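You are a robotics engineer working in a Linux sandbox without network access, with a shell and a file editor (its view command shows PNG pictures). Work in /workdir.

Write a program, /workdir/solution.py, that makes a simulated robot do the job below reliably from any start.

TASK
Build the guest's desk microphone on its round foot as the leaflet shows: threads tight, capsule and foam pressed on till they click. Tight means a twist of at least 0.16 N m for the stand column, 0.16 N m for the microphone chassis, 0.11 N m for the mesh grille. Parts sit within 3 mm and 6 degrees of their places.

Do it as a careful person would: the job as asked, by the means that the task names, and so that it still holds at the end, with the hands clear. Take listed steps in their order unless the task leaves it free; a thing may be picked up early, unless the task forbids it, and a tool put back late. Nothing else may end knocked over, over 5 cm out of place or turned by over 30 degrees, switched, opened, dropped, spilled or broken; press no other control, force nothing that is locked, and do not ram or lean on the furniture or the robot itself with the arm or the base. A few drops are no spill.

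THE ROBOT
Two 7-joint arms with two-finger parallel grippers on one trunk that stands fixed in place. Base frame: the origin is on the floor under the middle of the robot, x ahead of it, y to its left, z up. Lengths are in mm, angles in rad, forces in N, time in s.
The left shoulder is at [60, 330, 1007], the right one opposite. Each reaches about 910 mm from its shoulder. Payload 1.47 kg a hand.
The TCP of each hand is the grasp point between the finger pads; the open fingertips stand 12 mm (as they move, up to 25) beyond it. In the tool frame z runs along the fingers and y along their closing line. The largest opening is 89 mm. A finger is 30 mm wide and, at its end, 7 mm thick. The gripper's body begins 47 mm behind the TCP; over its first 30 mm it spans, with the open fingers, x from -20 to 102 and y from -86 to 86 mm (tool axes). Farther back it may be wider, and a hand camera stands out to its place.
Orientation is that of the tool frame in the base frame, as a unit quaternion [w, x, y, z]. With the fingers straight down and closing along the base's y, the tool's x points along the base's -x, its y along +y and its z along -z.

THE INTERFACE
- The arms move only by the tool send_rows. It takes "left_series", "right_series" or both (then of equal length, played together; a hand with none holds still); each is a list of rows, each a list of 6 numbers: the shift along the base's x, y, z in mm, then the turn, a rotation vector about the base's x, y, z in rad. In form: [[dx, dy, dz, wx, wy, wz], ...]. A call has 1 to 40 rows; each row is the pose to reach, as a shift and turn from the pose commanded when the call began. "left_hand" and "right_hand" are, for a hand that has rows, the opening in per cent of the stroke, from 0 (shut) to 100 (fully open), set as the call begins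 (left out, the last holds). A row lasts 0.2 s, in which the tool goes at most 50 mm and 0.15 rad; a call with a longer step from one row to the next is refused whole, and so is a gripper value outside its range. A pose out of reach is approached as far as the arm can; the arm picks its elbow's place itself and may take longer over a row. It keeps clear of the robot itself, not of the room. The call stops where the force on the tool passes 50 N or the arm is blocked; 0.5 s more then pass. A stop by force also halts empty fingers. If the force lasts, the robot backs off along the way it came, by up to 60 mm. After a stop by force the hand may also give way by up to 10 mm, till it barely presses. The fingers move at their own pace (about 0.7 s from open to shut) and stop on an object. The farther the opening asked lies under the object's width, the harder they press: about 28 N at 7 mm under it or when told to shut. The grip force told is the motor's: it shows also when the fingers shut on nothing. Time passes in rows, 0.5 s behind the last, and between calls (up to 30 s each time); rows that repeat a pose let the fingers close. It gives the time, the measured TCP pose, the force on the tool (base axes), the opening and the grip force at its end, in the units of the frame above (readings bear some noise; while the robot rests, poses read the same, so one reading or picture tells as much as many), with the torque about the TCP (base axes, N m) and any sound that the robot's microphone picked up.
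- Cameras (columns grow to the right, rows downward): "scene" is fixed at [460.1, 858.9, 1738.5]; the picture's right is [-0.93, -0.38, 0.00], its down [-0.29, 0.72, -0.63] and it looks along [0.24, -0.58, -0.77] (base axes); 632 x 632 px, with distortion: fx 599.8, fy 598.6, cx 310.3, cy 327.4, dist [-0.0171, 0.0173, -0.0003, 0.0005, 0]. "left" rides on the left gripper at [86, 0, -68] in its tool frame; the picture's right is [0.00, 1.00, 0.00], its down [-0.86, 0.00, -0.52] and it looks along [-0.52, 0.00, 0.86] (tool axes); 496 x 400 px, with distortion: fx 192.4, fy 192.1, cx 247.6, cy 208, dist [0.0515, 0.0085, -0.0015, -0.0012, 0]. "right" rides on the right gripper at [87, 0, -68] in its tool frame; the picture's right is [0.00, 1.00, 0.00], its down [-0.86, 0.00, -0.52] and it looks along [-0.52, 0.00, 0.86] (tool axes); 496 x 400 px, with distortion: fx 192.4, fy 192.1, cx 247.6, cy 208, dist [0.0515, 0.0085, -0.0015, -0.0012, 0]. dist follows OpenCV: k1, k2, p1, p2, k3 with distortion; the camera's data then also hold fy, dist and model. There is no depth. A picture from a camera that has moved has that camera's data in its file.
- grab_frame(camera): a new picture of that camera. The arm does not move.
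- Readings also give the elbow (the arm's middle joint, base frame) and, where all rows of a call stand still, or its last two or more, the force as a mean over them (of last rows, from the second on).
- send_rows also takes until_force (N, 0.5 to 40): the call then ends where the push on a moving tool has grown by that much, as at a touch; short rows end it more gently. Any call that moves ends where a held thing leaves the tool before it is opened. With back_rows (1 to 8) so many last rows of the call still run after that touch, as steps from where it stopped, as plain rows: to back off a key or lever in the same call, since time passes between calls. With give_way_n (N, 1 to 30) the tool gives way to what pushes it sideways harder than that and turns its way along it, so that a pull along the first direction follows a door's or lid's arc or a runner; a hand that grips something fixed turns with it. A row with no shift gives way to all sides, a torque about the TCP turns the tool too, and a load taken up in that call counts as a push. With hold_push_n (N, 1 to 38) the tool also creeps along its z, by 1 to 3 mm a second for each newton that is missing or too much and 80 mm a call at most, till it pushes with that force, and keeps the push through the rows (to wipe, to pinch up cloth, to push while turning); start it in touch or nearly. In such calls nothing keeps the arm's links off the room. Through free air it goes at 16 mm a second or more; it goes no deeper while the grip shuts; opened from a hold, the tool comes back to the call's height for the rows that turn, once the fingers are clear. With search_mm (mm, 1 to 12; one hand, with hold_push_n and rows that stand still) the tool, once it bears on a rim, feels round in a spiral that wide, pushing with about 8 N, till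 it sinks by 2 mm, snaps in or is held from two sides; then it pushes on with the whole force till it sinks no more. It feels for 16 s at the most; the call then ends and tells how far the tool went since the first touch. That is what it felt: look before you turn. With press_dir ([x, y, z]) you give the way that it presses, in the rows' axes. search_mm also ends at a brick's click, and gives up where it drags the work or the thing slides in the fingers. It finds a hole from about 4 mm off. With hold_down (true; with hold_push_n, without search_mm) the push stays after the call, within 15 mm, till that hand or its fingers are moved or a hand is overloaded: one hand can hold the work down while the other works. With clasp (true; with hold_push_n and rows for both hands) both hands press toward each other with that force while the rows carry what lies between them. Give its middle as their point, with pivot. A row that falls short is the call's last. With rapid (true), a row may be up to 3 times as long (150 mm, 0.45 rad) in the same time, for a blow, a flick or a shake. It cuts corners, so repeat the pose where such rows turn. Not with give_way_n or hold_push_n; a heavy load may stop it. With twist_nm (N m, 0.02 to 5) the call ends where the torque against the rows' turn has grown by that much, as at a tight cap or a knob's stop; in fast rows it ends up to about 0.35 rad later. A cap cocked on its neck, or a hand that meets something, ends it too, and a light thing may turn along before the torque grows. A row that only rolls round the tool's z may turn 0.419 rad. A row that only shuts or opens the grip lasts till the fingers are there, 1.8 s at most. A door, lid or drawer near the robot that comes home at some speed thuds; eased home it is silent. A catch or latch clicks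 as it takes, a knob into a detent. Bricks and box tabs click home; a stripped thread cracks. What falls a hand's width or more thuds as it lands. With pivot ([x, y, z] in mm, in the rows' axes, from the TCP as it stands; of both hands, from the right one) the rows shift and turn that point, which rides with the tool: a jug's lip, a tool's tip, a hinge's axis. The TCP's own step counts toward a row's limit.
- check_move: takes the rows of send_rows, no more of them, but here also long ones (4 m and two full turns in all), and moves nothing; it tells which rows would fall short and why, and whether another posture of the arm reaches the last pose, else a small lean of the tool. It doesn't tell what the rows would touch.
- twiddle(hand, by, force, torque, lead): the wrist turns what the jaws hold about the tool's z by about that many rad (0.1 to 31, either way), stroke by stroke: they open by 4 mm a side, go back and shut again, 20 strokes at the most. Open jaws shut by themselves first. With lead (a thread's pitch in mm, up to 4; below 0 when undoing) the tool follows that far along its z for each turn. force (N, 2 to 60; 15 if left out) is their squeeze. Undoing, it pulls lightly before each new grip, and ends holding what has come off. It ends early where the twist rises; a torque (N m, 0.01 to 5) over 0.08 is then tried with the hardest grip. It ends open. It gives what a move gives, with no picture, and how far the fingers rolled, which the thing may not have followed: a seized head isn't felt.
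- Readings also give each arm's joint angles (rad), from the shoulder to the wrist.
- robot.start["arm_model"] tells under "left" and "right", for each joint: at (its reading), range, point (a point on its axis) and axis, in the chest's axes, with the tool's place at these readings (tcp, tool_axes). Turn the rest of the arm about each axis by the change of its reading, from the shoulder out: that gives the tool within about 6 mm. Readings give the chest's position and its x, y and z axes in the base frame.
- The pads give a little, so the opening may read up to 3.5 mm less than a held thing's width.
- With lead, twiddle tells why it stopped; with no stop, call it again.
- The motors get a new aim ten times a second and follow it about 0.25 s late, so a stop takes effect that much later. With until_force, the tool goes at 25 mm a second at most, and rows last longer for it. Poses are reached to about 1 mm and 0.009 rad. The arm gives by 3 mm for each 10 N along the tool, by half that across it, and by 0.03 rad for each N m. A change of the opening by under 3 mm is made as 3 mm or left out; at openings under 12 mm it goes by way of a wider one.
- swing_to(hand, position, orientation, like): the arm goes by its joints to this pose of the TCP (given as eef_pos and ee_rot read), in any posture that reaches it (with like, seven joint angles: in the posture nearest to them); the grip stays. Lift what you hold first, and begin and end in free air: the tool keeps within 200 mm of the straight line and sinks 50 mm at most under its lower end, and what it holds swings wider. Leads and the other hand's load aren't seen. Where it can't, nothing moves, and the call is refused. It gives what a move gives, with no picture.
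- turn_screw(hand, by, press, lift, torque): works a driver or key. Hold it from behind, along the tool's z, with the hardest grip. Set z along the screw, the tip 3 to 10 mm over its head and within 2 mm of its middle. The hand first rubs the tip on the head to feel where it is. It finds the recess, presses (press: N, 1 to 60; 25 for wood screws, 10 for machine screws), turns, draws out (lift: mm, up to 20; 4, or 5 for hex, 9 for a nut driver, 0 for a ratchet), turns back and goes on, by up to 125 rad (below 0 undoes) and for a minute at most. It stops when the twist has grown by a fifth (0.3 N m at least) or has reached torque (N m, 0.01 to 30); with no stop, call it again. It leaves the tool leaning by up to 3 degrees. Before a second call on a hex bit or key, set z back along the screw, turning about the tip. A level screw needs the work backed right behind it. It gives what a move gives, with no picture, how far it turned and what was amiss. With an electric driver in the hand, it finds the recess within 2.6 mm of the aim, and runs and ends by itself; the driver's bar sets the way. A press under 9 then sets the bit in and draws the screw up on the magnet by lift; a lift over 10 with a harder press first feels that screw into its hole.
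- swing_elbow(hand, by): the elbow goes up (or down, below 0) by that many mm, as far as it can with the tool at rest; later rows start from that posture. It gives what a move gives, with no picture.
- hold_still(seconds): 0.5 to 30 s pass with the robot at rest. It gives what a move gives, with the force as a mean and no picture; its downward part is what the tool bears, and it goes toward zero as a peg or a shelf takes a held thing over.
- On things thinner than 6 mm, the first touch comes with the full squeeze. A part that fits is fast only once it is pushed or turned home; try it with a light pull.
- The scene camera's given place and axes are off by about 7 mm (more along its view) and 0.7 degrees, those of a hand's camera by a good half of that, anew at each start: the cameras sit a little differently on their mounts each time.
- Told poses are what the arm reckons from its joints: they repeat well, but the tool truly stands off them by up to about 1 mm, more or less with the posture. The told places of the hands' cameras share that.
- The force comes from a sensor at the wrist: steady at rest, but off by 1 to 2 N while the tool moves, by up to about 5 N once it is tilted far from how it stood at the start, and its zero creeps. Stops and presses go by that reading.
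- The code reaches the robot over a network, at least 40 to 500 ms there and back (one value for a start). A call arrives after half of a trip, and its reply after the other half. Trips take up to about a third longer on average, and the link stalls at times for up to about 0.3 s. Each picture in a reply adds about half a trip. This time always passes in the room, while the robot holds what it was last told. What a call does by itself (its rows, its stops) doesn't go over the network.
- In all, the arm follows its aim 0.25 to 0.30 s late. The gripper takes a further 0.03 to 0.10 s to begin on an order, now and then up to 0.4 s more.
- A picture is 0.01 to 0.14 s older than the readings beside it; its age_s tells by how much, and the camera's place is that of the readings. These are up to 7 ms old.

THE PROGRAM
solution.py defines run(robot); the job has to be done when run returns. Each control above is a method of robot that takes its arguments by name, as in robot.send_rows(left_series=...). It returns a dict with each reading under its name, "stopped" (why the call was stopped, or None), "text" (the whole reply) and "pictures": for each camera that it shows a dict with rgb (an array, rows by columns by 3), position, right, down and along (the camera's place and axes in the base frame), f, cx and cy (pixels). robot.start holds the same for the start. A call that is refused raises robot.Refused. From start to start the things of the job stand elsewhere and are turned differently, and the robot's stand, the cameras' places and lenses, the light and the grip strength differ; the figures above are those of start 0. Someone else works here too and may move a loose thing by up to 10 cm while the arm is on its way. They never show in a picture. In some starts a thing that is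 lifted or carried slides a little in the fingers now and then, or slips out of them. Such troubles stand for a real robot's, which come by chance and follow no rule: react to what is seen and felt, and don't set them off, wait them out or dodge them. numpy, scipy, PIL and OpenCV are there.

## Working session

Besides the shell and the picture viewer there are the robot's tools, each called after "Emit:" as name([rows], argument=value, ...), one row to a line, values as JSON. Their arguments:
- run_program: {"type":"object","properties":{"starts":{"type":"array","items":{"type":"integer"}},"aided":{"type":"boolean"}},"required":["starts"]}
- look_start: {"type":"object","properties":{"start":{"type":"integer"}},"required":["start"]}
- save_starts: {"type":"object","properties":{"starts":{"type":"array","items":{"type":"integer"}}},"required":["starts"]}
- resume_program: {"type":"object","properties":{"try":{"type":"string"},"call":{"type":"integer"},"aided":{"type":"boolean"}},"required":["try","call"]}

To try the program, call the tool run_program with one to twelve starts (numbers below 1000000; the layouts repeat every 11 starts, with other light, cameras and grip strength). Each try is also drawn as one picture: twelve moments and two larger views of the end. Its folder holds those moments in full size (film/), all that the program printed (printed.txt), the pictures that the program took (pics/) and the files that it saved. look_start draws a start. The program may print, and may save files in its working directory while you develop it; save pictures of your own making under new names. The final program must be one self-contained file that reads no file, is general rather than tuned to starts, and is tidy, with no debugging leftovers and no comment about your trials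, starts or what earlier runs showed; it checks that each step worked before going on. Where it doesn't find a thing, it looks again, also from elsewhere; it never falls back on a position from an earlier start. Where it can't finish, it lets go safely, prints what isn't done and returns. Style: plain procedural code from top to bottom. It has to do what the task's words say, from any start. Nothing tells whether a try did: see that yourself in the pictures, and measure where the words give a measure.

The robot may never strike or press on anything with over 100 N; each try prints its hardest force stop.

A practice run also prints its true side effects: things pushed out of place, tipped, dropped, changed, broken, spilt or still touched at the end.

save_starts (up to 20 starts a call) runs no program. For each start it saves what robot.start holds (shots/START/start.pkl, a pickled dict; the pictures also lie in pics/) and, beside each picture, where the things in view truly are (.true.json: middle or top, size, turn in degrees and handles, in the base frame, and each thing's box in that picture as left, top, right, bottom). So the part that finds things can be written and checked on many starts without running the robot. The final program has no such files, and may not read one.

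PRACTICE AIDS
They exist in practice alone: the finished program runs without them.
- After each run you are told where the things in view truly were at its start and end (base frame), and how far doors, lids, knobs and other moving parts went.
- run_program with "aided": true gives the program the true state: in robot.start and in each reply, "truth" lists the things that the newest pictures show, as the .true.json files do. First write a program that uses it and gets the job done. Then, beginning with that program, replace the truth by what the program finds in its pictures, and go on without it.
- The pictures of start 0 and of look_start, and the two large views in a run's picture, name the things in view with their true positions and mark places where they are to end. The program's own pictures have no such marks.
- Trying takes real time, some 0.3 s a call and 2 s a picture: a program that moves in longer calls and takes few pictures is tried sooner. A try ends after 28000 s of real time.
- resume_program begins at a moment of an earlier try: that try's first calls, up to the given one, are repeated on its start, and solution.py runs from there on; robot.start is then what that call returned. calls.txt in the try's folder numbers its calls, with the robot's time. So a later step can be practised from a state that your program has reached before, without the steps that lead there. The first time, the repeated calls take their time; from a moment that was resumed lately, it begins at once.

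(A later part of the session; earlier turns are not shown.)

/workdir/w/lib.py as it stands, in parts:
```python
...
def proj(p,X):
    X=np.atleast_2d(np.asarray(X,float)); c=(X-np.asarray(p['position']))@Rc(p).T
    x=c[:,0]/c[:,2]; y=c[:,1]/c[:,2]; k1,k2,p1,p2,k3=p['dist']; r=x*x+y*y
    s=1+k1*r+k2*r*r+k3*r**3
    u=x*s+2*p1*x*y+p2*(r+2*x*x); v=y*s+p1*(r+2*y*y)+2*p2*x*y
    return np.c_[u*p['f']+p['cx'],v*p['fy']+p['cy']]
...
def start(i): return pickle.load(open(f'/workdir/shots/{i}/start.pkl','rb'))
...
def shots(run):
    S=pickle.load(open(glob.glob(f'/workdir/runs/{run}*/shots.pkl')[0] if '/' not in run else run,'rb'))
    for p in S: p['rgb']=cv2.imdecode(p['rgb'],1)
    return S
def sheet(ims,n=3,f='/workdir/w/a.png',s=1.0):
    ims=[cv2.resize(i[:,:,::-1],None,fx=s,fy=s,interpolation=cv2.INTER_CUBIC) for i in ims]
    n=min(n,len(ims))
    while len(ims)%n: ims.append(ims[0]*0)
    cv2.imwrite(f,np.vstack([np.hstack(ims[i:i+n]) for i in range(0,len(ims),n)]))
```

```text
truly, at the end (base frame, mm): damper ring middle [618.0, 221.0, 759.0], turned -84.0 degrees; logo cube middle [555.0, 420.0, 772.0], turned -86.0 degrees; shock mount middle [653.0, 387.0, 775.0], turned -86.0 degrees; preamp board middle [564.0, -330.0, 781.0], turned -88.0 degrees; body sleeve middle [559.0, -229.0, 786.0], turned -88.0 degrees; pop screen middle [685.0, 212.0, 868.0], turned -86.0 degrees; stand column middle [563.0, 315.0, 795.0], turned -86.0 degrees; microphone chassis middle [555.0, -132.0, 798.0], turned -88.0 degrees; microphone capsule middle [655.0, -126.0, 769.0], turned -88.0 degrees; mesh grille middle [659.0, -225.0, 779.0], turned -88.0 degrees; foam windscreen middle [663.0, -327.0, 781.0], turned -88.0 degrees; stand parts tray middle [617.0, 323.0,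 762.0], turned -86.0 degrees; microphone parts tray middle [609.0, -228.0, 758.0], turned -88.0 degrees; guest fader middle [640.0, -585.0, 788.0], slid to 60.0 (shut 0.0, open 60.0); round stand foot middle [590.0, 50.0, 772.0], turned -90.0 degrees; guest mute button middle [672.0, -585.0, 783.0], slid to -0.0 (shut 0.0, open 2.0)
truly, parts that move: music fader slides from 0 (shut) to 60 (open) mm: 0 at the start, 0 to 0 on the way, 0 at the end; host fader slides from 0 (shut) to 60 (open) mm: 60 at the start, 60 to 60 on the way, 60 at the end; guest fader slides from 0 (shut) to 60 (open) mm: 60 at the start, 60 to 60 on the way, 60 at the end; host mute button slides from 0 (shut) to 2 (open) mm: -0 at the start, -0 to -0 on the way, -0 at the end; jingle button slides from 0 (shut) to 2 (open) mm: -0 at the start, -0 to -0 on the way, -0 at the end; guest mute button slides from 0 (shut) to 2 (open) mm: -0 at the start, -0 to -0 on the way, -0 at the end; guest boom swivel turns from 0 (shut) to 40 (open) degrees: -0 at the start, -0 to -0 on the way, -0 at the end; host boom swivel turns from 0 (shut) to 40 (open) degrees: -0 at the start, -0 to -0 on the way, -0 at the end
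[-0.859, -0.496, 0.627, 2.255, 0.44, 0.99, -0.429] 4.8
[-0.855, -0.497, 0.625, 2.258, 0.44, 0.986, -0.428] 10.7
pulled left 0 (np.float64(670.0), np.float64(50.0)) 594 [590.0, 50.0, 772.0] -90.0
t 46.2 60
   MOVED ring [46. 12.  0.]
   tight -2 [ 6.16e+02  2.21e+02  8.02e+02 -2.60e+00 -2.00e-01]
   tight 5 [ 5.90e+02  5.00e+01  8.89e+02 -2.60e+00 -2.00e-01]
   tight -2 [ 6.16e+02  2.21e+02  8.39e+02 -2.60e+00 -2.00e-01]
ring [-2.6 -0.2] ([1.2, -0.4, 21.7], 65, 1, 38.1) = = =
   tight -2 [563.  314.  874.   -2.6   0. ]
column [-2.6  0. ] ([0.2, 0.1, 17.0], 63, 0, 23.4) = = =
cube [0.1 0. ] ([0.2, 0.9, 25.2], -90, 0, 52.1) = = =
mount [-1.5  0. ] ([0.1, 0.3, 27.4], 0, 1, 36.4) = = =
chassis [0. 0.] ([-0.0, 0.9, 31.5], -90, 0, 38.8) = = =
board [1.6 0. ] ([0.5, -0.7, 36.9], -180, 1, 2.4) = = ([1.4, -0.0, 37.3], 180, 1, 2.4)
sleeve [1.6 0. ] ([-0.6, -0.4, 29.2], -179, 0, 47.9) = = =
capsule [2.4 0. ] ([0.5, -0.6, 27.4], 135, 0, 31.1) = = =
grille [2.2 0. ] ([0.3, -0.2, 10.6], 146, 0, 47.9) = = =
foam [2.2 0. ] ([0.1, -0.1, 12.8], 146, 1, 56.3) = = =
t 394.0 609

start 29: the program ran to its end; ended at 322 s after 228 calls; force stops 0; side effects: none; picture: runs/016_start29/film.png
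truly, at the start (base frame, mm): damper ring middle [506.0, 204.0, 759.0], turned -91.0 degrees; logo cube middle [508.0, 414.0, 772.0], turned -91.0 degrees; shock mount middle [602.0, 373.0, 775.0], turned -91.0 degrees; preamp board middle [508.0, -350.0, 781.0], turned -96.0 degrees; body sleeve middle [517.0, -250.0, 786.0], turned -96.0 degrees; pop screen middle [620.0, 196.0, 868.0], turned -91.0 degrees; stand column middle [507.0, 309.0, 795.0], turned -91.0 degrees; microphone chassis middle [527.0, -151.0, 798.0], turned -96.0 degrees; microphone capsule middle [627.0, -161.0, 769.0], turned -96.0 degrees; mesh grille middle [616.0, -260.0, 779.0], turned -96.0 degrees; foam windscreen middle [606.0, -360.0, 781.0], turned -96.0 degrees; stand parts tray middle [562.0, 313.0, 762.0], turned -91.0 degrees; guest boom swivel middle [754.0, 221.0, 847.0], turned to -0.0 degrees (shut 0.0, open 40.0); sticky notes middle [780.0, 335.0, 755.0], turned -84.0 degrees; highlighter middle [752.0, 469.0, 758.0], turned 8.0 degrees; highlighter cap middle [746.0, 516.0, 759.0], turned 8.0 degrees
truly, at the end (base frame, mm): damper ring middle [505.0, 204.0, 759.0], turned -90.0 degrees; logo cube middle [508.0, 415.0, 772.0], turned -91.0 degrees; shock mount middle [602.0, 374.0, 775.0], turned -91.0 degrees; preamp board middle [508.0, -350.0, 781.0], turned -96.0 degrees; body sleeve middle [517.0, -250.0, 786.0], turned -96.0 degrees; pop screen middle [620.0, 196.0, 868.0], turned -91.0 degrees; stand column middle [507.0, 308.0, 795.0], turned -91.0 degrees; microphone chassis middle [527.0, -150.0, 798.0], turned -96.0 degrees; microphone capsule middle [626.0, -160.0, 769.0], turned -96.0 degrees; mesh grille middle [618.0, -260.0, 779.0], turned -96.0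 degrees; foam windscreen middle [607.0, -360.0, 781.0], turned -95.0 degrees; stand parts tray middle [562.0, 313.0, 762.0], turned -91.0 degrees; microphone parts tray middle [567.0, -255.0, 758.0], turned -96.0 degrees; guest fader middle [590.0, -585.0, 788.0], slid to 60.0 (shut 0.0, open 60.0); guest boom swivel middle [754.0, 221.0, 847.0], turned to -0.0 degrees (shut 0.0, open 40.0); guest mute button middle [622.0, -585.0, 783.0], slid to -0.0 (shut 0.0, open 2.0)
truly, parts that move: guest boom swivel turns from 0 (shut) to 40 (open) degrees: -0 at the start, -0 to -0 on the way, -0 at the end; host boom swivel turns from 0 (shut) to 40 (open) degrees: -0 at the start, -0 to -0 on the way, -0 at the end; guest fader slides from 0 (shut) to 60 (open) mm: 60 at the start, 60 to 60 on the way, 60 at the end; guest mute button slides from 0 (shut) to 2 (open) mm: -0 at the start, -0 to -0 on the way, -0 at the end; dial turns from 0 (shut) to 355 (open) degrees: 0 at the start, 0 to 0 on the way, 0 at the end
[-0.855, -0.497, 0.627, 2.26, 0.438, 0.984, -0.428] 5.2
[-0.864, -0.496, 0.63, 2.253, 0.443, 0.993, -0.429] 9.4
pulled left 0 (np.float64(620.0), np.float64(50.0)) 594 [595.0, 53.0, 772.0] -90.0
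t 38.0 56
ring [-2.6  0. ] ([0.8, 0.6, 20.2], 58, 0, 39.2) = = =
column [-2.6  0. ] ([0.2, 0.3, 17.0], 58, 0, 24.0) = = =
cube [-0.  0.] ([0.5, 0.1, 23.9], -90, 0, 52.0) = = =
mount [1.6 0. ] ([-0.4, -0.2, 27.0], 180, 1, 36.4) ([0.1, -0.2, 27.2], -180, 1, 36.4) ([0.4, 0.0, 27.8], -180, 1, 36.4) ([0.3, -0.5, 27.7], -180, 2, 36.4)
chassis [-0.1  0. ] ([-0.3, -0.0, 31.4], -90, 0, 38.8) = = =
board [1.5 0. ] ([1.0, 0.2, 37.3], 180, 0, 2.4) = ([0.4, -0.1, 37.4], -180, 0, 2.4) =
sleeve [1.4 0. ] ([0.0, 0.3, 29.0], -176, 0, 47.6) = = =
capsule [2.6 0. ] ([0.6, -0.1, 26.7], 115, 0, 31.6) = = =
grille [2.4 0. ] ([-0.2, -0.2, 11.3], 127, 0, 47.6) = = =
foam [2.4 0. ] ([0.4, -0.1, 14.1], 127, 0, 56.0) = = =
t 322.2 528

start 30: the program ran to its end; ended at 328 s after 222 calls; force stops 0; side effects: none; picture: runs/016_start30/film.png
truly, at the start (base frame, mm): damper ring middle [570.0, 240.0, 759.0], turned -95.0 degrees; logo cube middle [589.0, 449.0, 772.0], turned -95.0 degrees; shock mount middle [680.0, 400.0, 775.0], turned -95.0 degrees; preamp board middle [576.0, -337.0, 781.0], turned -85.0 degrees; body sleeve middle [565.0, -238.0, 786.0], turned -85.0 degrees; pop screen middle [684.0, 222.0, 868.0], turned -95.0 degrees; stand column middle [579.0, 344.0, 795.0], turned -95.0 degrees; microphone chassis middle [556.0, -138.0, 798.0], turned -85.0 degrees; microphone capsule middle [656.0, -129.0, 769.0], turned -85.0 degrees; mesh grille middle [665.0, -229.0, 779.0], turned -85.0 degrees; foam windscreen middle [674.0, -328.0, 781.0], turned -85.0 degrees; microphone parts tray middle [615.0, -233.0, 758.0], turned -85.0 degrees; round stand foot middle [670.0, 50.0, 772.0], turned -90.0 degrees; host boom swivel middle [814.0, -137.0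, 847.0], turned to -0.0 degrees (shut 0.0, open 40.0); stand parts tray middle [635.0, 344.0, 762.0], turned -95.0 degrees
truly, at the end (base frame, mm): damper ring middle [570.0, 240.0, 759.0], turned -95.0 degrees; logo cube middle [589.0, 448.0, 772.0], turned -95.0 degrees; shock mount middle [679.0, 400.0, 775.0], turned -95.0 degrees; preamp board middle [575.0, -337.0, 781.0], turned -85.0 degrees; body sleeve middle [566.0, -239.0, 786.0], turned -85.0 degrees; pop screen middle [684.0, 223.0, 868.0], turned -95.0 degrees; stand column middle [579.0, 344.0, 795.0], turned -95.0 degrees; microphone chassis middle [556.0, -138.0, 798.0], turned -85.0 degrees; microphone capsule middle [657.0, -130.0, 769.0], turned -85.0 degrees; mesh grille middle [665.0, -229.0, 779.0], turned -85.0 degrees; foam windscreen middle [675.0, -328.0, 781.0], turned -84.0 degrees; stand parts tray middle [635.0, 344.0, 762.0], turned -95.0 degrees; microphone parts tray middle [615.0, -233.0, 758.0], turned -85.0 degrees; guest fader middle [640.0, -585.0, 788.0], slid to 60.0 (shut 0.0, open 60.0); round stand foot middle [592.0, 50.0, 772.0], turned -91.0 degrees; guest mute button middle [672.0, -585.0, 783.0], slid to -0.0 (shut 0.0, open 2.0)
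truly, parts that move: host boom swivel turns from 0 (shut) to 40 (open) degrees: -0 at the start, -0 to -0 on the way, -0 at the end; guest boom swivel turns from 0 (shut) to 40 (open) degrees: -0 at the start, -0 to -0 on the way, -0 at the end; dial turns from 0 (shut) to 355 (open) degrees: 0 at the start, 0 to 0 on the way, 0 at the end; guest fader slides from 0 (shut) to 60 (open) mm: 60 at the start, 60 to 60 on the way, 60 at the end; guest mute button slides from 0 (shut) to 2 (open) mm: -0 at the start, -0 to -0 on the way, -0 at the end; host fader slides from 0 (shut) to 60 (open) mm: 60 at the start, 60 to 60 on the way, 60 at the end
[-0.857, -0.497, 0.625, 2.258, 0.44, 0.988, -0.431] 4.4
[-0.857, -0.497, 0.623, 2.26, 0.449, 0.984, -0.433] 8.8
pulled left 0 (np.float64(670.0), np.float64(50.0)) 594 [592.0, 50.0, 772.0] -91.0
t 37.3 58
ring [-2.6  0. ] ([-0.0, 0.2, 19.8], 54, 0, 40.0) = = =
column [-2.6  0. ] ([0.0, -0.0, 17.4], 54, 0, 24.0) = = =
cube [-0.1  0. ] ([-1.0, 0.0, 24.4], -90, 0, 52.0) = = =
   tight -1 [680.  400.  834.    1.5   0. ]
mount [1.5 0. ] ([-0.4, 0.2, 26.6], 180, 1, 36.4) = = =
chassis [0.1 0. ] ([-0.1, -0.0, 32.1], -90, 1, 38.8) = = =
board [1.7 0. ] ([0.1, -0.5, 36.1], -180, 1, 2.4) ([-0.1, -0.2, 35.5], 180, 0, 2.4) ([-0.4, -0.5, 35.6], 180, 0, 2.4) =
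sleeve [1.6 0. ] ([0.3, -0.1, 29.6], -176, 0, 48.0) = = =
capsule [1. 0.] ([-0.3, -0.2, 27.5], -143, 0, 31.6) = = =
grille [1. 0.] ([1.1, -0.4, 11.2], -142, 0, 47.6) = = =
foam [2.6 0. ] ([0.2, 0.3, 14.1], 127, 0, 56.0) = = =
t 328.3 572

start 31: the program ran to its end; ended at 324 s after 227 calls; force stops 0; side effects: none; picture: runs/016_start31/film.png
truly, at the start (base frame, mm): damper ring middle [563.0, 117.0, 759.0], turned -94.0 degrees; logo cube middle [579.0, 326.0, 772.0], turned -94.0 degrees; shock mount middle [670.0, 279.0, 775.0], turned -94.0 degrees; preamp board middle [563.0, -419.0, 781.0], turned -88.0 degrees; body sleeve middle [559.0, -319.0, 786.0], turned -88.0 degrees; pop screen middle [677.0, 101.0, 868.0], turned -94.0 degrees; stand column middle [571.0, 222.0, 795.0], turned -94.0 degrees; microphone chassis middle [556.0, -219.0, 798.0], turned -88.0 degrees; microphone capsule middle [656.0, -216.0, 769.0], turned -88.0 degrees; mesh grille middle [659.0, -316.0, 779.0], turned -88.0 degrees; foam windscreen middle [662.0, -416.0, 781.0], turned -88.0 degrees; stand parts tray middle [626.0, 223.0, 762.0], turned -94.0 degrees; music fader middle [580.0, -785.0, 788.0], slid to 0.0 (shut 0.0, open 60.0); round stand foot middle [670.0, -50.0, 772.0], turned -90.0 degrees; guest fader middle [640.0, -685.0, 788.0], slid to 60.0 (shut 0.0, open 60.0); guest boom swivel middle [804.0, 121.0, 847.0], turned to -0.0 degrees (shut 0.0, open 40.0)
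truly, at the end (base frame, mm): damper ring middle [564.0, 117.0, 759.0], turned -94.0 degrees; logo cube middle [567.0, 299.0, 772.0], turned -89.0 degrees; shock mount middle [671.0, 278.0, 775.0], turned -93.0 degrees; preamp board middle [563.0, -419.0, 781.0], turned -88.0 degrees; body sleeve middle [559.0, -318.0, 786.0], turned -88.0 degrees; pop screen middle [677.0, 103.0, 868.0], turned -94.0 degrees; stand column middle [571.0, 222.0, 795.0], turned -88.0 degrees; microphone chassis middle [556.0, -218.0, 798.0], turned -88.0 degrees; microphone capsule middle [655.0, -216.0, 769.0], turned -88.0 degrees; mesh grille middle [659.0, -315.0, 779.0], turned -85.0 degrees; foam windscreen middle [662.0, -416.0, 781.0], turned -87.0 degrees; microphone parts tray middle [609.0, -317.0, 758.0], turned -88.0 degrees; stand parts tray middle [626.0, 222.0, 762.0], turned -94.0 degrees; dial middle [680.0, 580.0, 798.0], turned to 0.0 degrees (shut 0.0, open 355.0); round stand foot middle [636.0, -52.0, 772.0], turned -90.0 degrees; kitchen timer middle [680.0, 580.0, 767.0], turned -80.0 degrees
truly, parts that move: music fader slides from 0 (shut) to 60 (open) mm: 0 at the start, 0 to 0 on the way, 0 at the end; guest fader slides from 0 (shut) to 60 (open) mm: 60 at the start, 60 to 60 on the way, 60 at the end; guest boom swivel turns from 0 (shut) to 40 (open) degrees: -0 at the start, -0 to -0 on the way, -0 at the end; host fader slides from 0 (shut) to 60 (open) mm: 60 at the start, 60 to 60 on the way, 60 at the end; guest mute button slides from 0 (shut) to 2 (open) mm: -0 at the start, -0 to -0 on the way, -0 at the end; dial turns from 0 (shut) to 355 (open) degrees: 0 at the start, 0 to 0 on the way, 0 at the end; host boom swivel turns from 0 (shut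) to 40 (open) degrees: -0 at the start, -0 to -0 on the way, -0 at the end
[-0.86, -0.497, 0.628, 2.257, 0.443, 0.99, -0.429] 4.3
[-0.853, -0.496, 0.623, 2.257, 0.436, 0.984, -0.431] 9.1
pulled right 0 (np.float64(670.0), np.float64(-50.0)) 636 [636.0, -52.0, 772.0] -90.0
t 33.8 53
ring [-2.6  0. ] ([0.1, 0.3, 20.8], 55, 0, 39.5) = = =
column [-2.6  0. ] ([-0.2, 0.2, 17.9], 55, 0, 23.9) = = =
   MOVED cube [-12.   -27.     0.09]
cube [-1.6  0. ] ([0.5, -0.4, 23.6], 0, 0, 52.0) = = ([1.2, -0.2, 29.4], 0, 0, 52.0)
   tight -3 [671.  279.  834.   -1.6   0. ]
mount [-1.6  0. ] ([-0.1, 0.1, 26.2], 0, 1, 35.9) = = =
chassis [0. 0.] ([-0.5, 0.1, 32.3], -90, 0, 38.7) = = =
board [-1.5  0. ] ([0.9, 0.1, 37.4], 0, 1, 2.3) = = =
sleeve [-1.6  0. ] ([-0.2, 0.4, 28.7], 4, 0, 48.1) = = =
capsule [-2.2  0. ] ([0.1, -0.2, 26.8], 38, 0, 31.7) = = =
grille [-2.2  0. ] ([-0.1, -0.2, 11.1], 38, 0, 47.6) = ([-0.4, -0.5, 10.9], 41, 0, 47.3) ([-0.4, 0.4, 11.0], 41, 0, 47.3)
foam [-2.2  0. ] ([-0.7, -0.1, 13.8], 38, 1, 55.6) = ([-0.8, 0.4, 21.3], 39, 1, 55.1) ([-1.5, -0.3, 25.6], 39, 1, 55.1)
t 324.2 566

start 32: the program ran to its end; ended at 314 s after 227 calls; force stops 0; side effects: none; picture: runs/016_start32/film.png
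truly, at the start (base frame, mm): damper ring middle [612.0, 182.0, 759.0], turned -85.0 degrees; logo cube middle [596.0, 391.0, 772.0], turned -85.0 degrees; shock mount middle [694.0, 359.0, 775.0], turned -85.0 degrees; preamp board middle [629.0, -396.0, 781.0], turned -88.0 degrees; body sleeve middle [623.0, -296.0, 786.0], turned -88.0 degrees; pop screen middle [728.0, 184.0, 868.0], turned -85.0 degrees; stand column middle [604.0, 287.0, 795.0], turned -85.0 degrees; microphone chassis middle [618.0, -196.0, 798.0], turned -88.0 degrees; microphone capsule middle [718.0, -192.0, 769.0], turned -88.0 degrees; mesh grille middle [723.0, -291.0, 779.0], turned -88.0 degrees; foam windscreen middle [727.0, -391.0, 781.0], turned -88.0 degrees; music fader middle [630.0, -735.0, 788.0], slid to 0.0 (shut 0.0, open 60.0); mug middle [660.0, 780.0, 797.0], turned 110.0 degrees; guest fader middle [690.0, -635.0, 788.0], slid to 60.0 (shut 0.0, open 60.0); dial middle [730.0, 630.0, 798.0], turned to 0.0 degrees (shut 0.0, open 355.0); host fader middle [690.0, -685.0, 788.0], slid to 60.0 (shut 0.0, open 60.0)
truly, at the end (base frame, mm): damper ring middle [612.0, 182.0, 759.0], turned -86.0 degrees; logo cube middle [596.0, 391.0, 772.0], turned -85.0 degrees; shock mount middle [694.0, 358.0, 775.0], turned -86.0 degrees; body sleeve middle [623.0, -296.0, 786.0], turned -87.0 degrees; pop screen middle [728.0, 185.0, 868.0], turned -85.0 degrees; stand column middle [604.0, 286.0, 795.0], turned -85.0 degrees; microphone chassis middle [619.0, -196.0, 798.0], turned -87.0 degrees; microphone capsule middle [719.0, -191.0, 769.0], turned -87.0 degrees; mesh grille middle [724.0, -290.0, 779.0], turned -87.0 degrees; foam windscreen middle [728.0, -391.0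, 781.0], turned -87.0 degrees; stand parts tray middle [659.0, 296.0, 762.0], turned -85.0 degrees; microphone parts tray middle [673.0, -294.0, 758.0], turned -87.0 degrees; round stand foot middle [622.0, 0.0, 772.0], turned -90.0 degrees; guest fader middle [690.0, -635.0, 788.0], slid to 60.0 (shut 0.0, open 60.0); dial middle [730.0, 630.0, 798.0], turned to 0.0 degrees (shut 0.0, open 355.0); guest mute button middle [722.0, -635.0, 783.0], slid to -0.0 (shut 0.0, open 2.0)
truly, parts that move: music fader slides from 0 (shut) to 60 (open) mm: 0 at the start, 0 to 0 on the way, 0 at the end; guest fader slides from 0 (shut) to 60 (open) mm: 60 at the start, 60 to 60 on the way, 60 at the end; dial turns from 0 (shut) to 355 (open) degrees: 0 at the start, 0 to 0 on the way, 0 at the end; host fader slides from 0 (shut) to 60 (open) mm: 60 at the start, 60 to 60 on the way, 60 at the end; guest mute button slides from 0 (shut) to 2 (open) mm: -0 at the start, -0 to -0 on the way, -0 at the end; guest boom swivel turns from 0 (shut) to 40 (open) degrees: -0 at the start, -0 to -0 on the way, -0 at the end; host boom swivel turns from 0 (shut) to 40 (open) degrees: -0 at the start, -0 to -0 on the way, -0 at the end
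[-0.857, -0.497, 0.625, 2.258, 0.44, 0.984, -0.428] 4.9
[-0.853, -0.497, 0.621, 2.26, 0.445, 0.986, -0.435] 9.7
pulled right 0.15 (np.float64(720.0), np.float64(0.0)) 626 [622.0, 0.0, 772.0] -90.0
t 36.8 53
ring [-2.4  0. ] ([-1.2, -0.3, 20.4], 53, 0, 40.0) = = =
column [-2.4  0. ] ([-0.7, -0.1, 16.9], 52, 0, 24.0) = = =
cube [0.1 0. ] ([0.4, 0.3, 23.9], -90, 0, 52.0) = = =
mount [1.7 0. ] ([1.2, 0.5, 26.3], 180, 1, 36.5) = = =
chassis [0. 0.] ([0.8, -0.5, 32.4], -90, 0, 38.7) = = =
board [1.6 0. ] ([0.3, -0.2, 37.0], -180, 1, 2.4) ([0.7, 0.2, 36.5], 180, 1, 2.4) ([1.0, -0.5, 36.3], 180, 0, 2.4) =
sleeve [1.6 0. ] ([0.2, -0.2, 30.3], -179, 0, 48.0) = = =
capsule [2.4 0. ] ([0.8, -0.0, 26.9], 135, 1, 31.2) = = =
grille [2.6 0. ] ([0.7, 1.1, 10.3], 124, 0, 48.0) = = =
foam [2.4 0. ] ([-0.0, 0.1, 13.9], 136, 0, 56.3) = = =
t 313.7 506
```

```bash
cd /workdir; ls -l --time-style=full-iso runs/016*/solution.py runs/016*/printed.txt | cut -c30-
```

```text
5 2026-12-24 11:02:19.752944315 +0000 runs/016_start22/printed.txt
9 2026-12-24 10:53:31.695430672 +0000 runs/016_start22/solution.py
3 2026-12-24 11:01:07.660941274 +0000 runs/016_start23/printed.txt
9 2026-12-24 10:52:46.346451946 +0000 runs/016_start23/solution.py
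7 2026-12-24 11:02:37.354258457 +0000 runs/016_start25/printed.txt
9 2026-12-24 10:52:47.339668476 +0000 runs/016_start25/solution.py
9 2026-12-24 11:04:03.217108251 +0000 runs/016_start26/printed.txt
9 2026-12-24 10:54:16.482784316 +0000 runs/016_start26/solution.py
4 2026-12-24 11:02:51.524945655 +0000 runs/016_start27/printed.txt
9 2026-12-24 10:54:17.746299840 +0000 runs/016_start27/solution.py
4 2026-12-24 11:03:44.644947896 +0000 runs/016_start28/printed.txt
9 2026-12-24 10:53:34.168778931 +0000 runs/016_start28/solution.py
3 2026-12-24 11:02:21.406753291 +0000 runs/016_start29/printed.txt
9 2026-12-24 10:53:32.788735384 +0000 runs/016_start29/solution.py
3 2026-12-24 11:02:19.728944314 +0000 runs/016_start30/printed.txt
9 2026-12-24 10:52:46.810567408 +0000 runs/016_start30/solution.py
3 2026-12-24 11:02:14.178077440 +0000 runs/016_start31/printed.txt
9 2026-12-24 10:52:46.291456916 +0000 runs/016_start31/solution.py
4 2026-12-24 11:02:03.928943648 +0000 runs/016_start32/printed.txt
9 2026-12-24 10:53:36.385149216 +0000 runs/016_start32/solution.py
```

```bash
cd /workdir
cd w; python3 -c "
from lib import *
S=shots('016_start28')
def crop(p): 
    r=int(p['cy'])+25
    return p['rgb'][r-110:r+110,138:358]
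N=['ring','column','cube','mount','chassis','board','sleeve','capsule','grille','foam']
D={p['tag']:p for p in S}
sheet([crop(D[n+'_'+k]) for n in N for k in ('hover','grip','over')],6,s=1.5)
"
```

```text
(no output)
```

View /workdir/w/a.png

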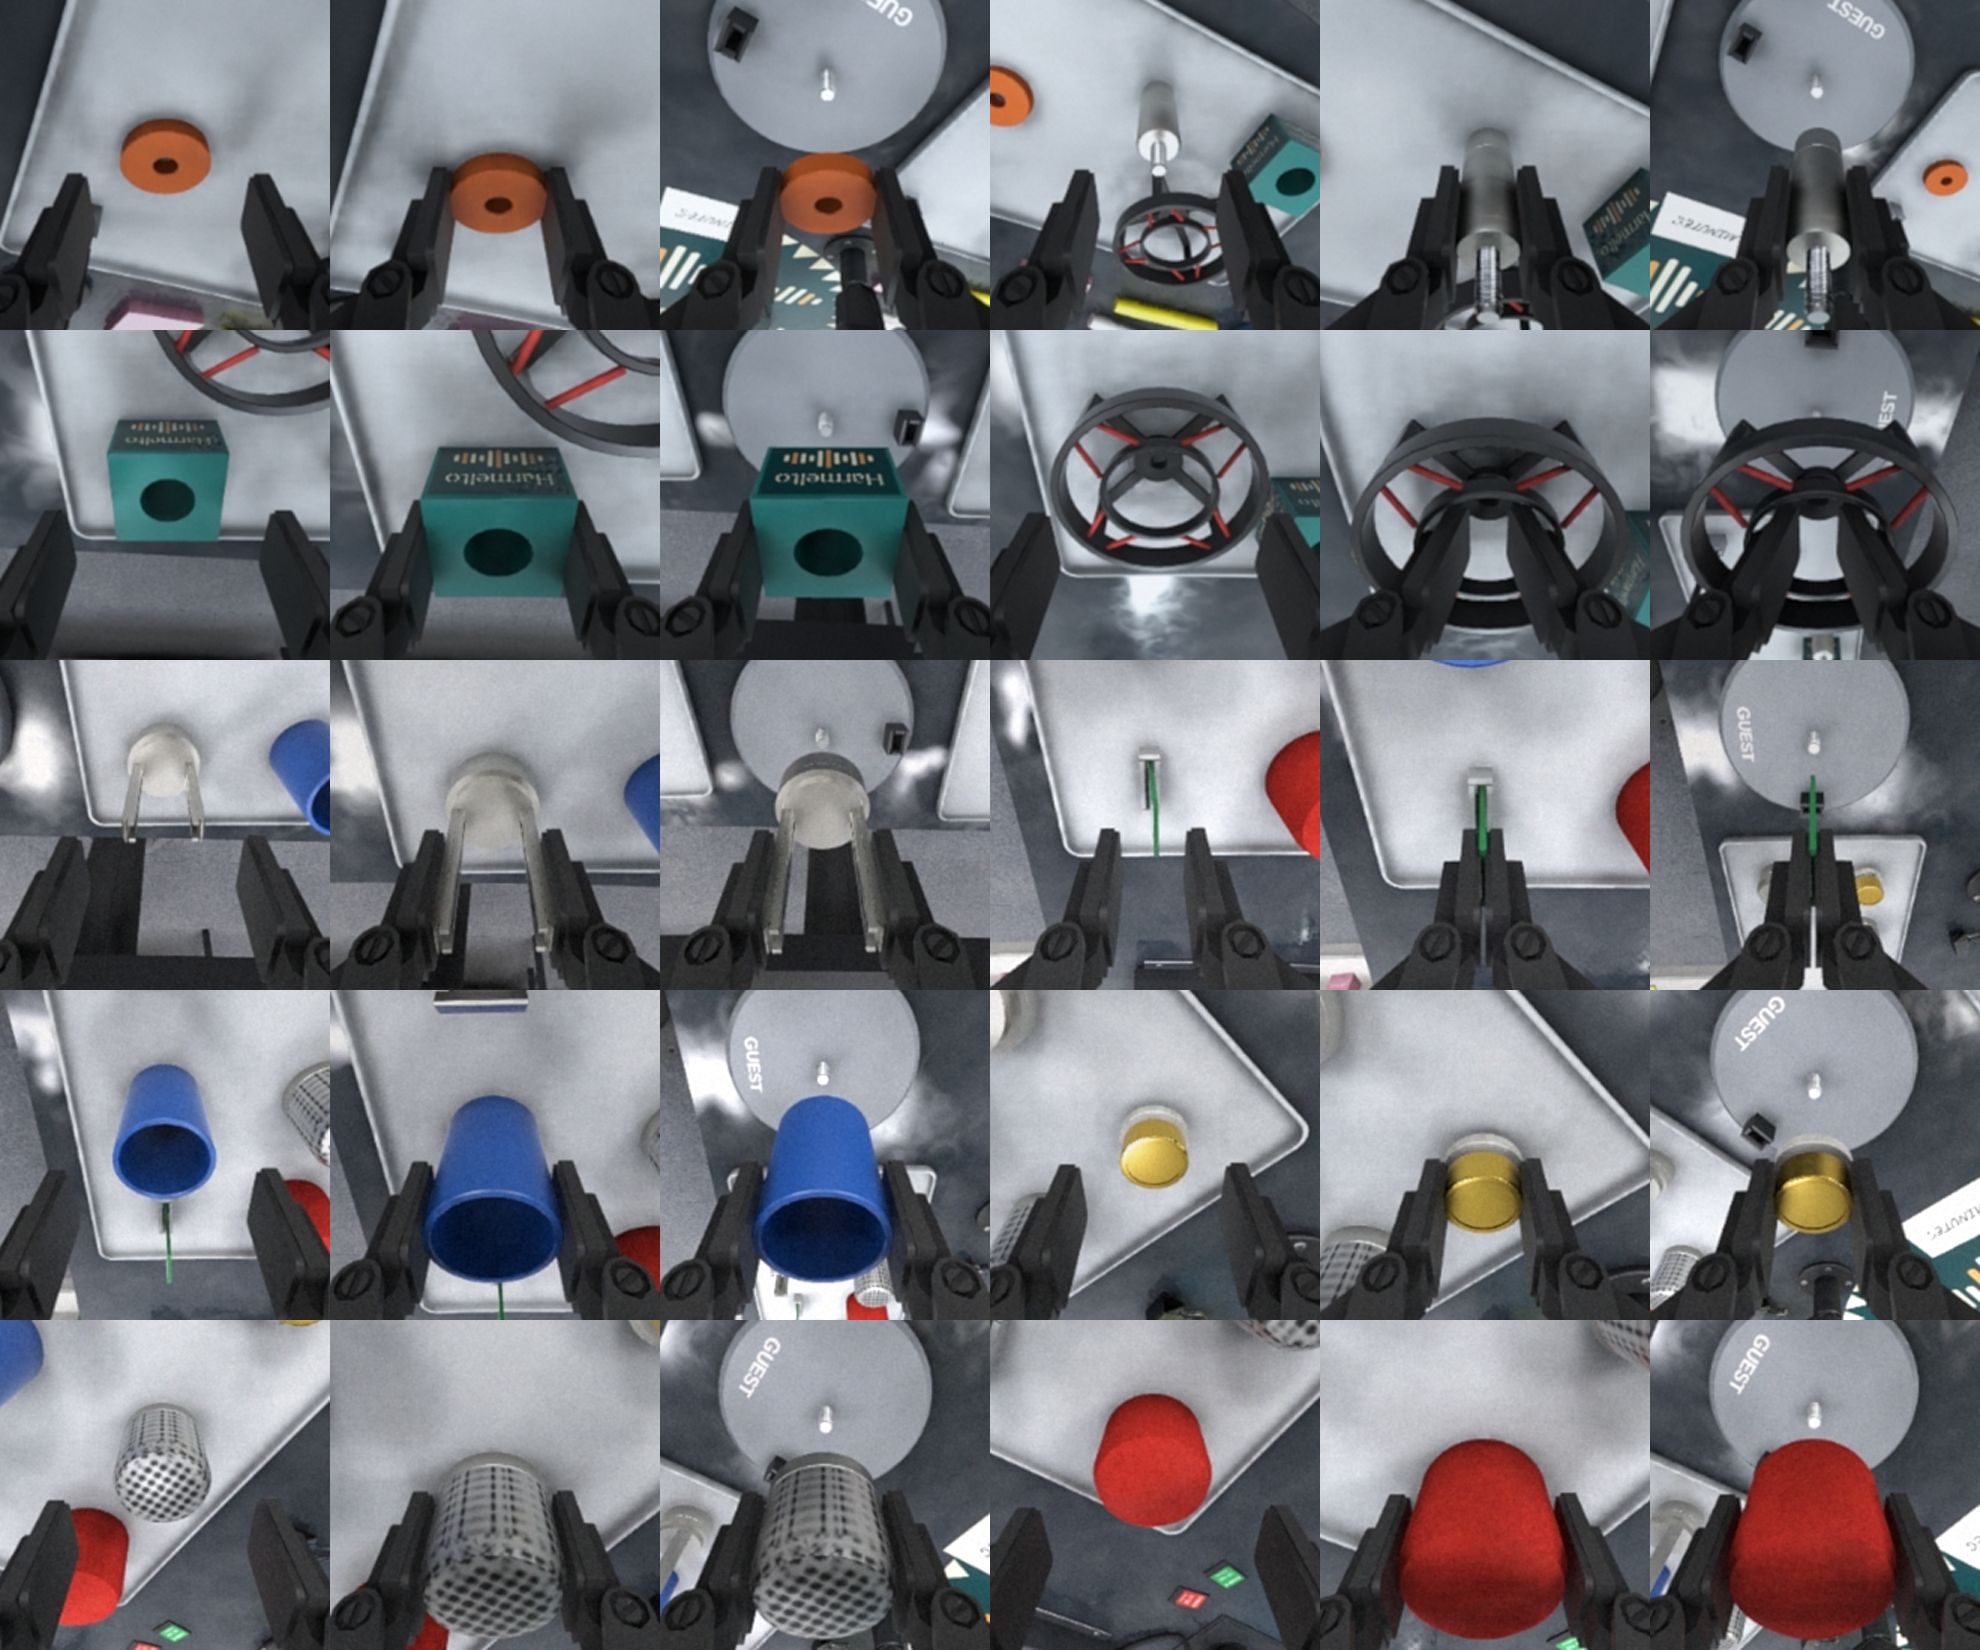

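```bash
cd /workdir/w; cat > side.py <<'E'
from lib import *
import sys
RUNS=['015_start24']+[f'016_start{i}' for i in (22,23,25,26,27,28,29,30,31,32)]
def best(n,k,maxel):
    out=[]
    for r in RUNS:
        for p in shots(r):
            if n not in p['truth']: continue
            c=np.array(p['truth'][n]['centre']); d=c-p['position']; D=np.linalg.norm(d)
            if d@p['along']<0.3*D: continue
            uv=proj(p,c)[0]
            if not(50<uv[0]<446 and 40<uv[1]<(340 if 200<uv[0]<296 and p['width']>60 and 'hover' in p['tag'] else 235)): continue
            el=np.degrees(np.arcsin(-d[2]/D))
            if el<maxel: out.append((D+np.random.rand()*10,r,p,c,uv))
        out=sorted(out,key=lambda t:t[0])[:k]
    return out
def view(p,c,half,n=330):
    d=c-p['position']; d/=np.linalg.norm(d); u=np.cross(d,[0,0,1]); u/=np.linalg.norm(u); v=np.cross(d,u)
    g=np.linspace(-half,half,n); X=c+g[None,:,None]*u+g[:,None,None]*v
    m=proj(p,X.reshape(-1,3)).reshape(n,n,2).astype(np.float32)
    return cv2.remap(p['rgb'],m[...,0],m[...,1],cv2.INTER_CUBIC)
if __name__=='__main__':
    ims=[]
    for n,half,el in (('column',50,40),('chassis',55,40),('capsule',28,42),('grille',42,42),('foam',46,42),('mount',65,40)):
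        ims+=[view(p,c,half) for _,r,p,c,uv in best(n,3,el)]
    sheet(ims,6)
E
python3 side.py
```

```text
(no output)
```

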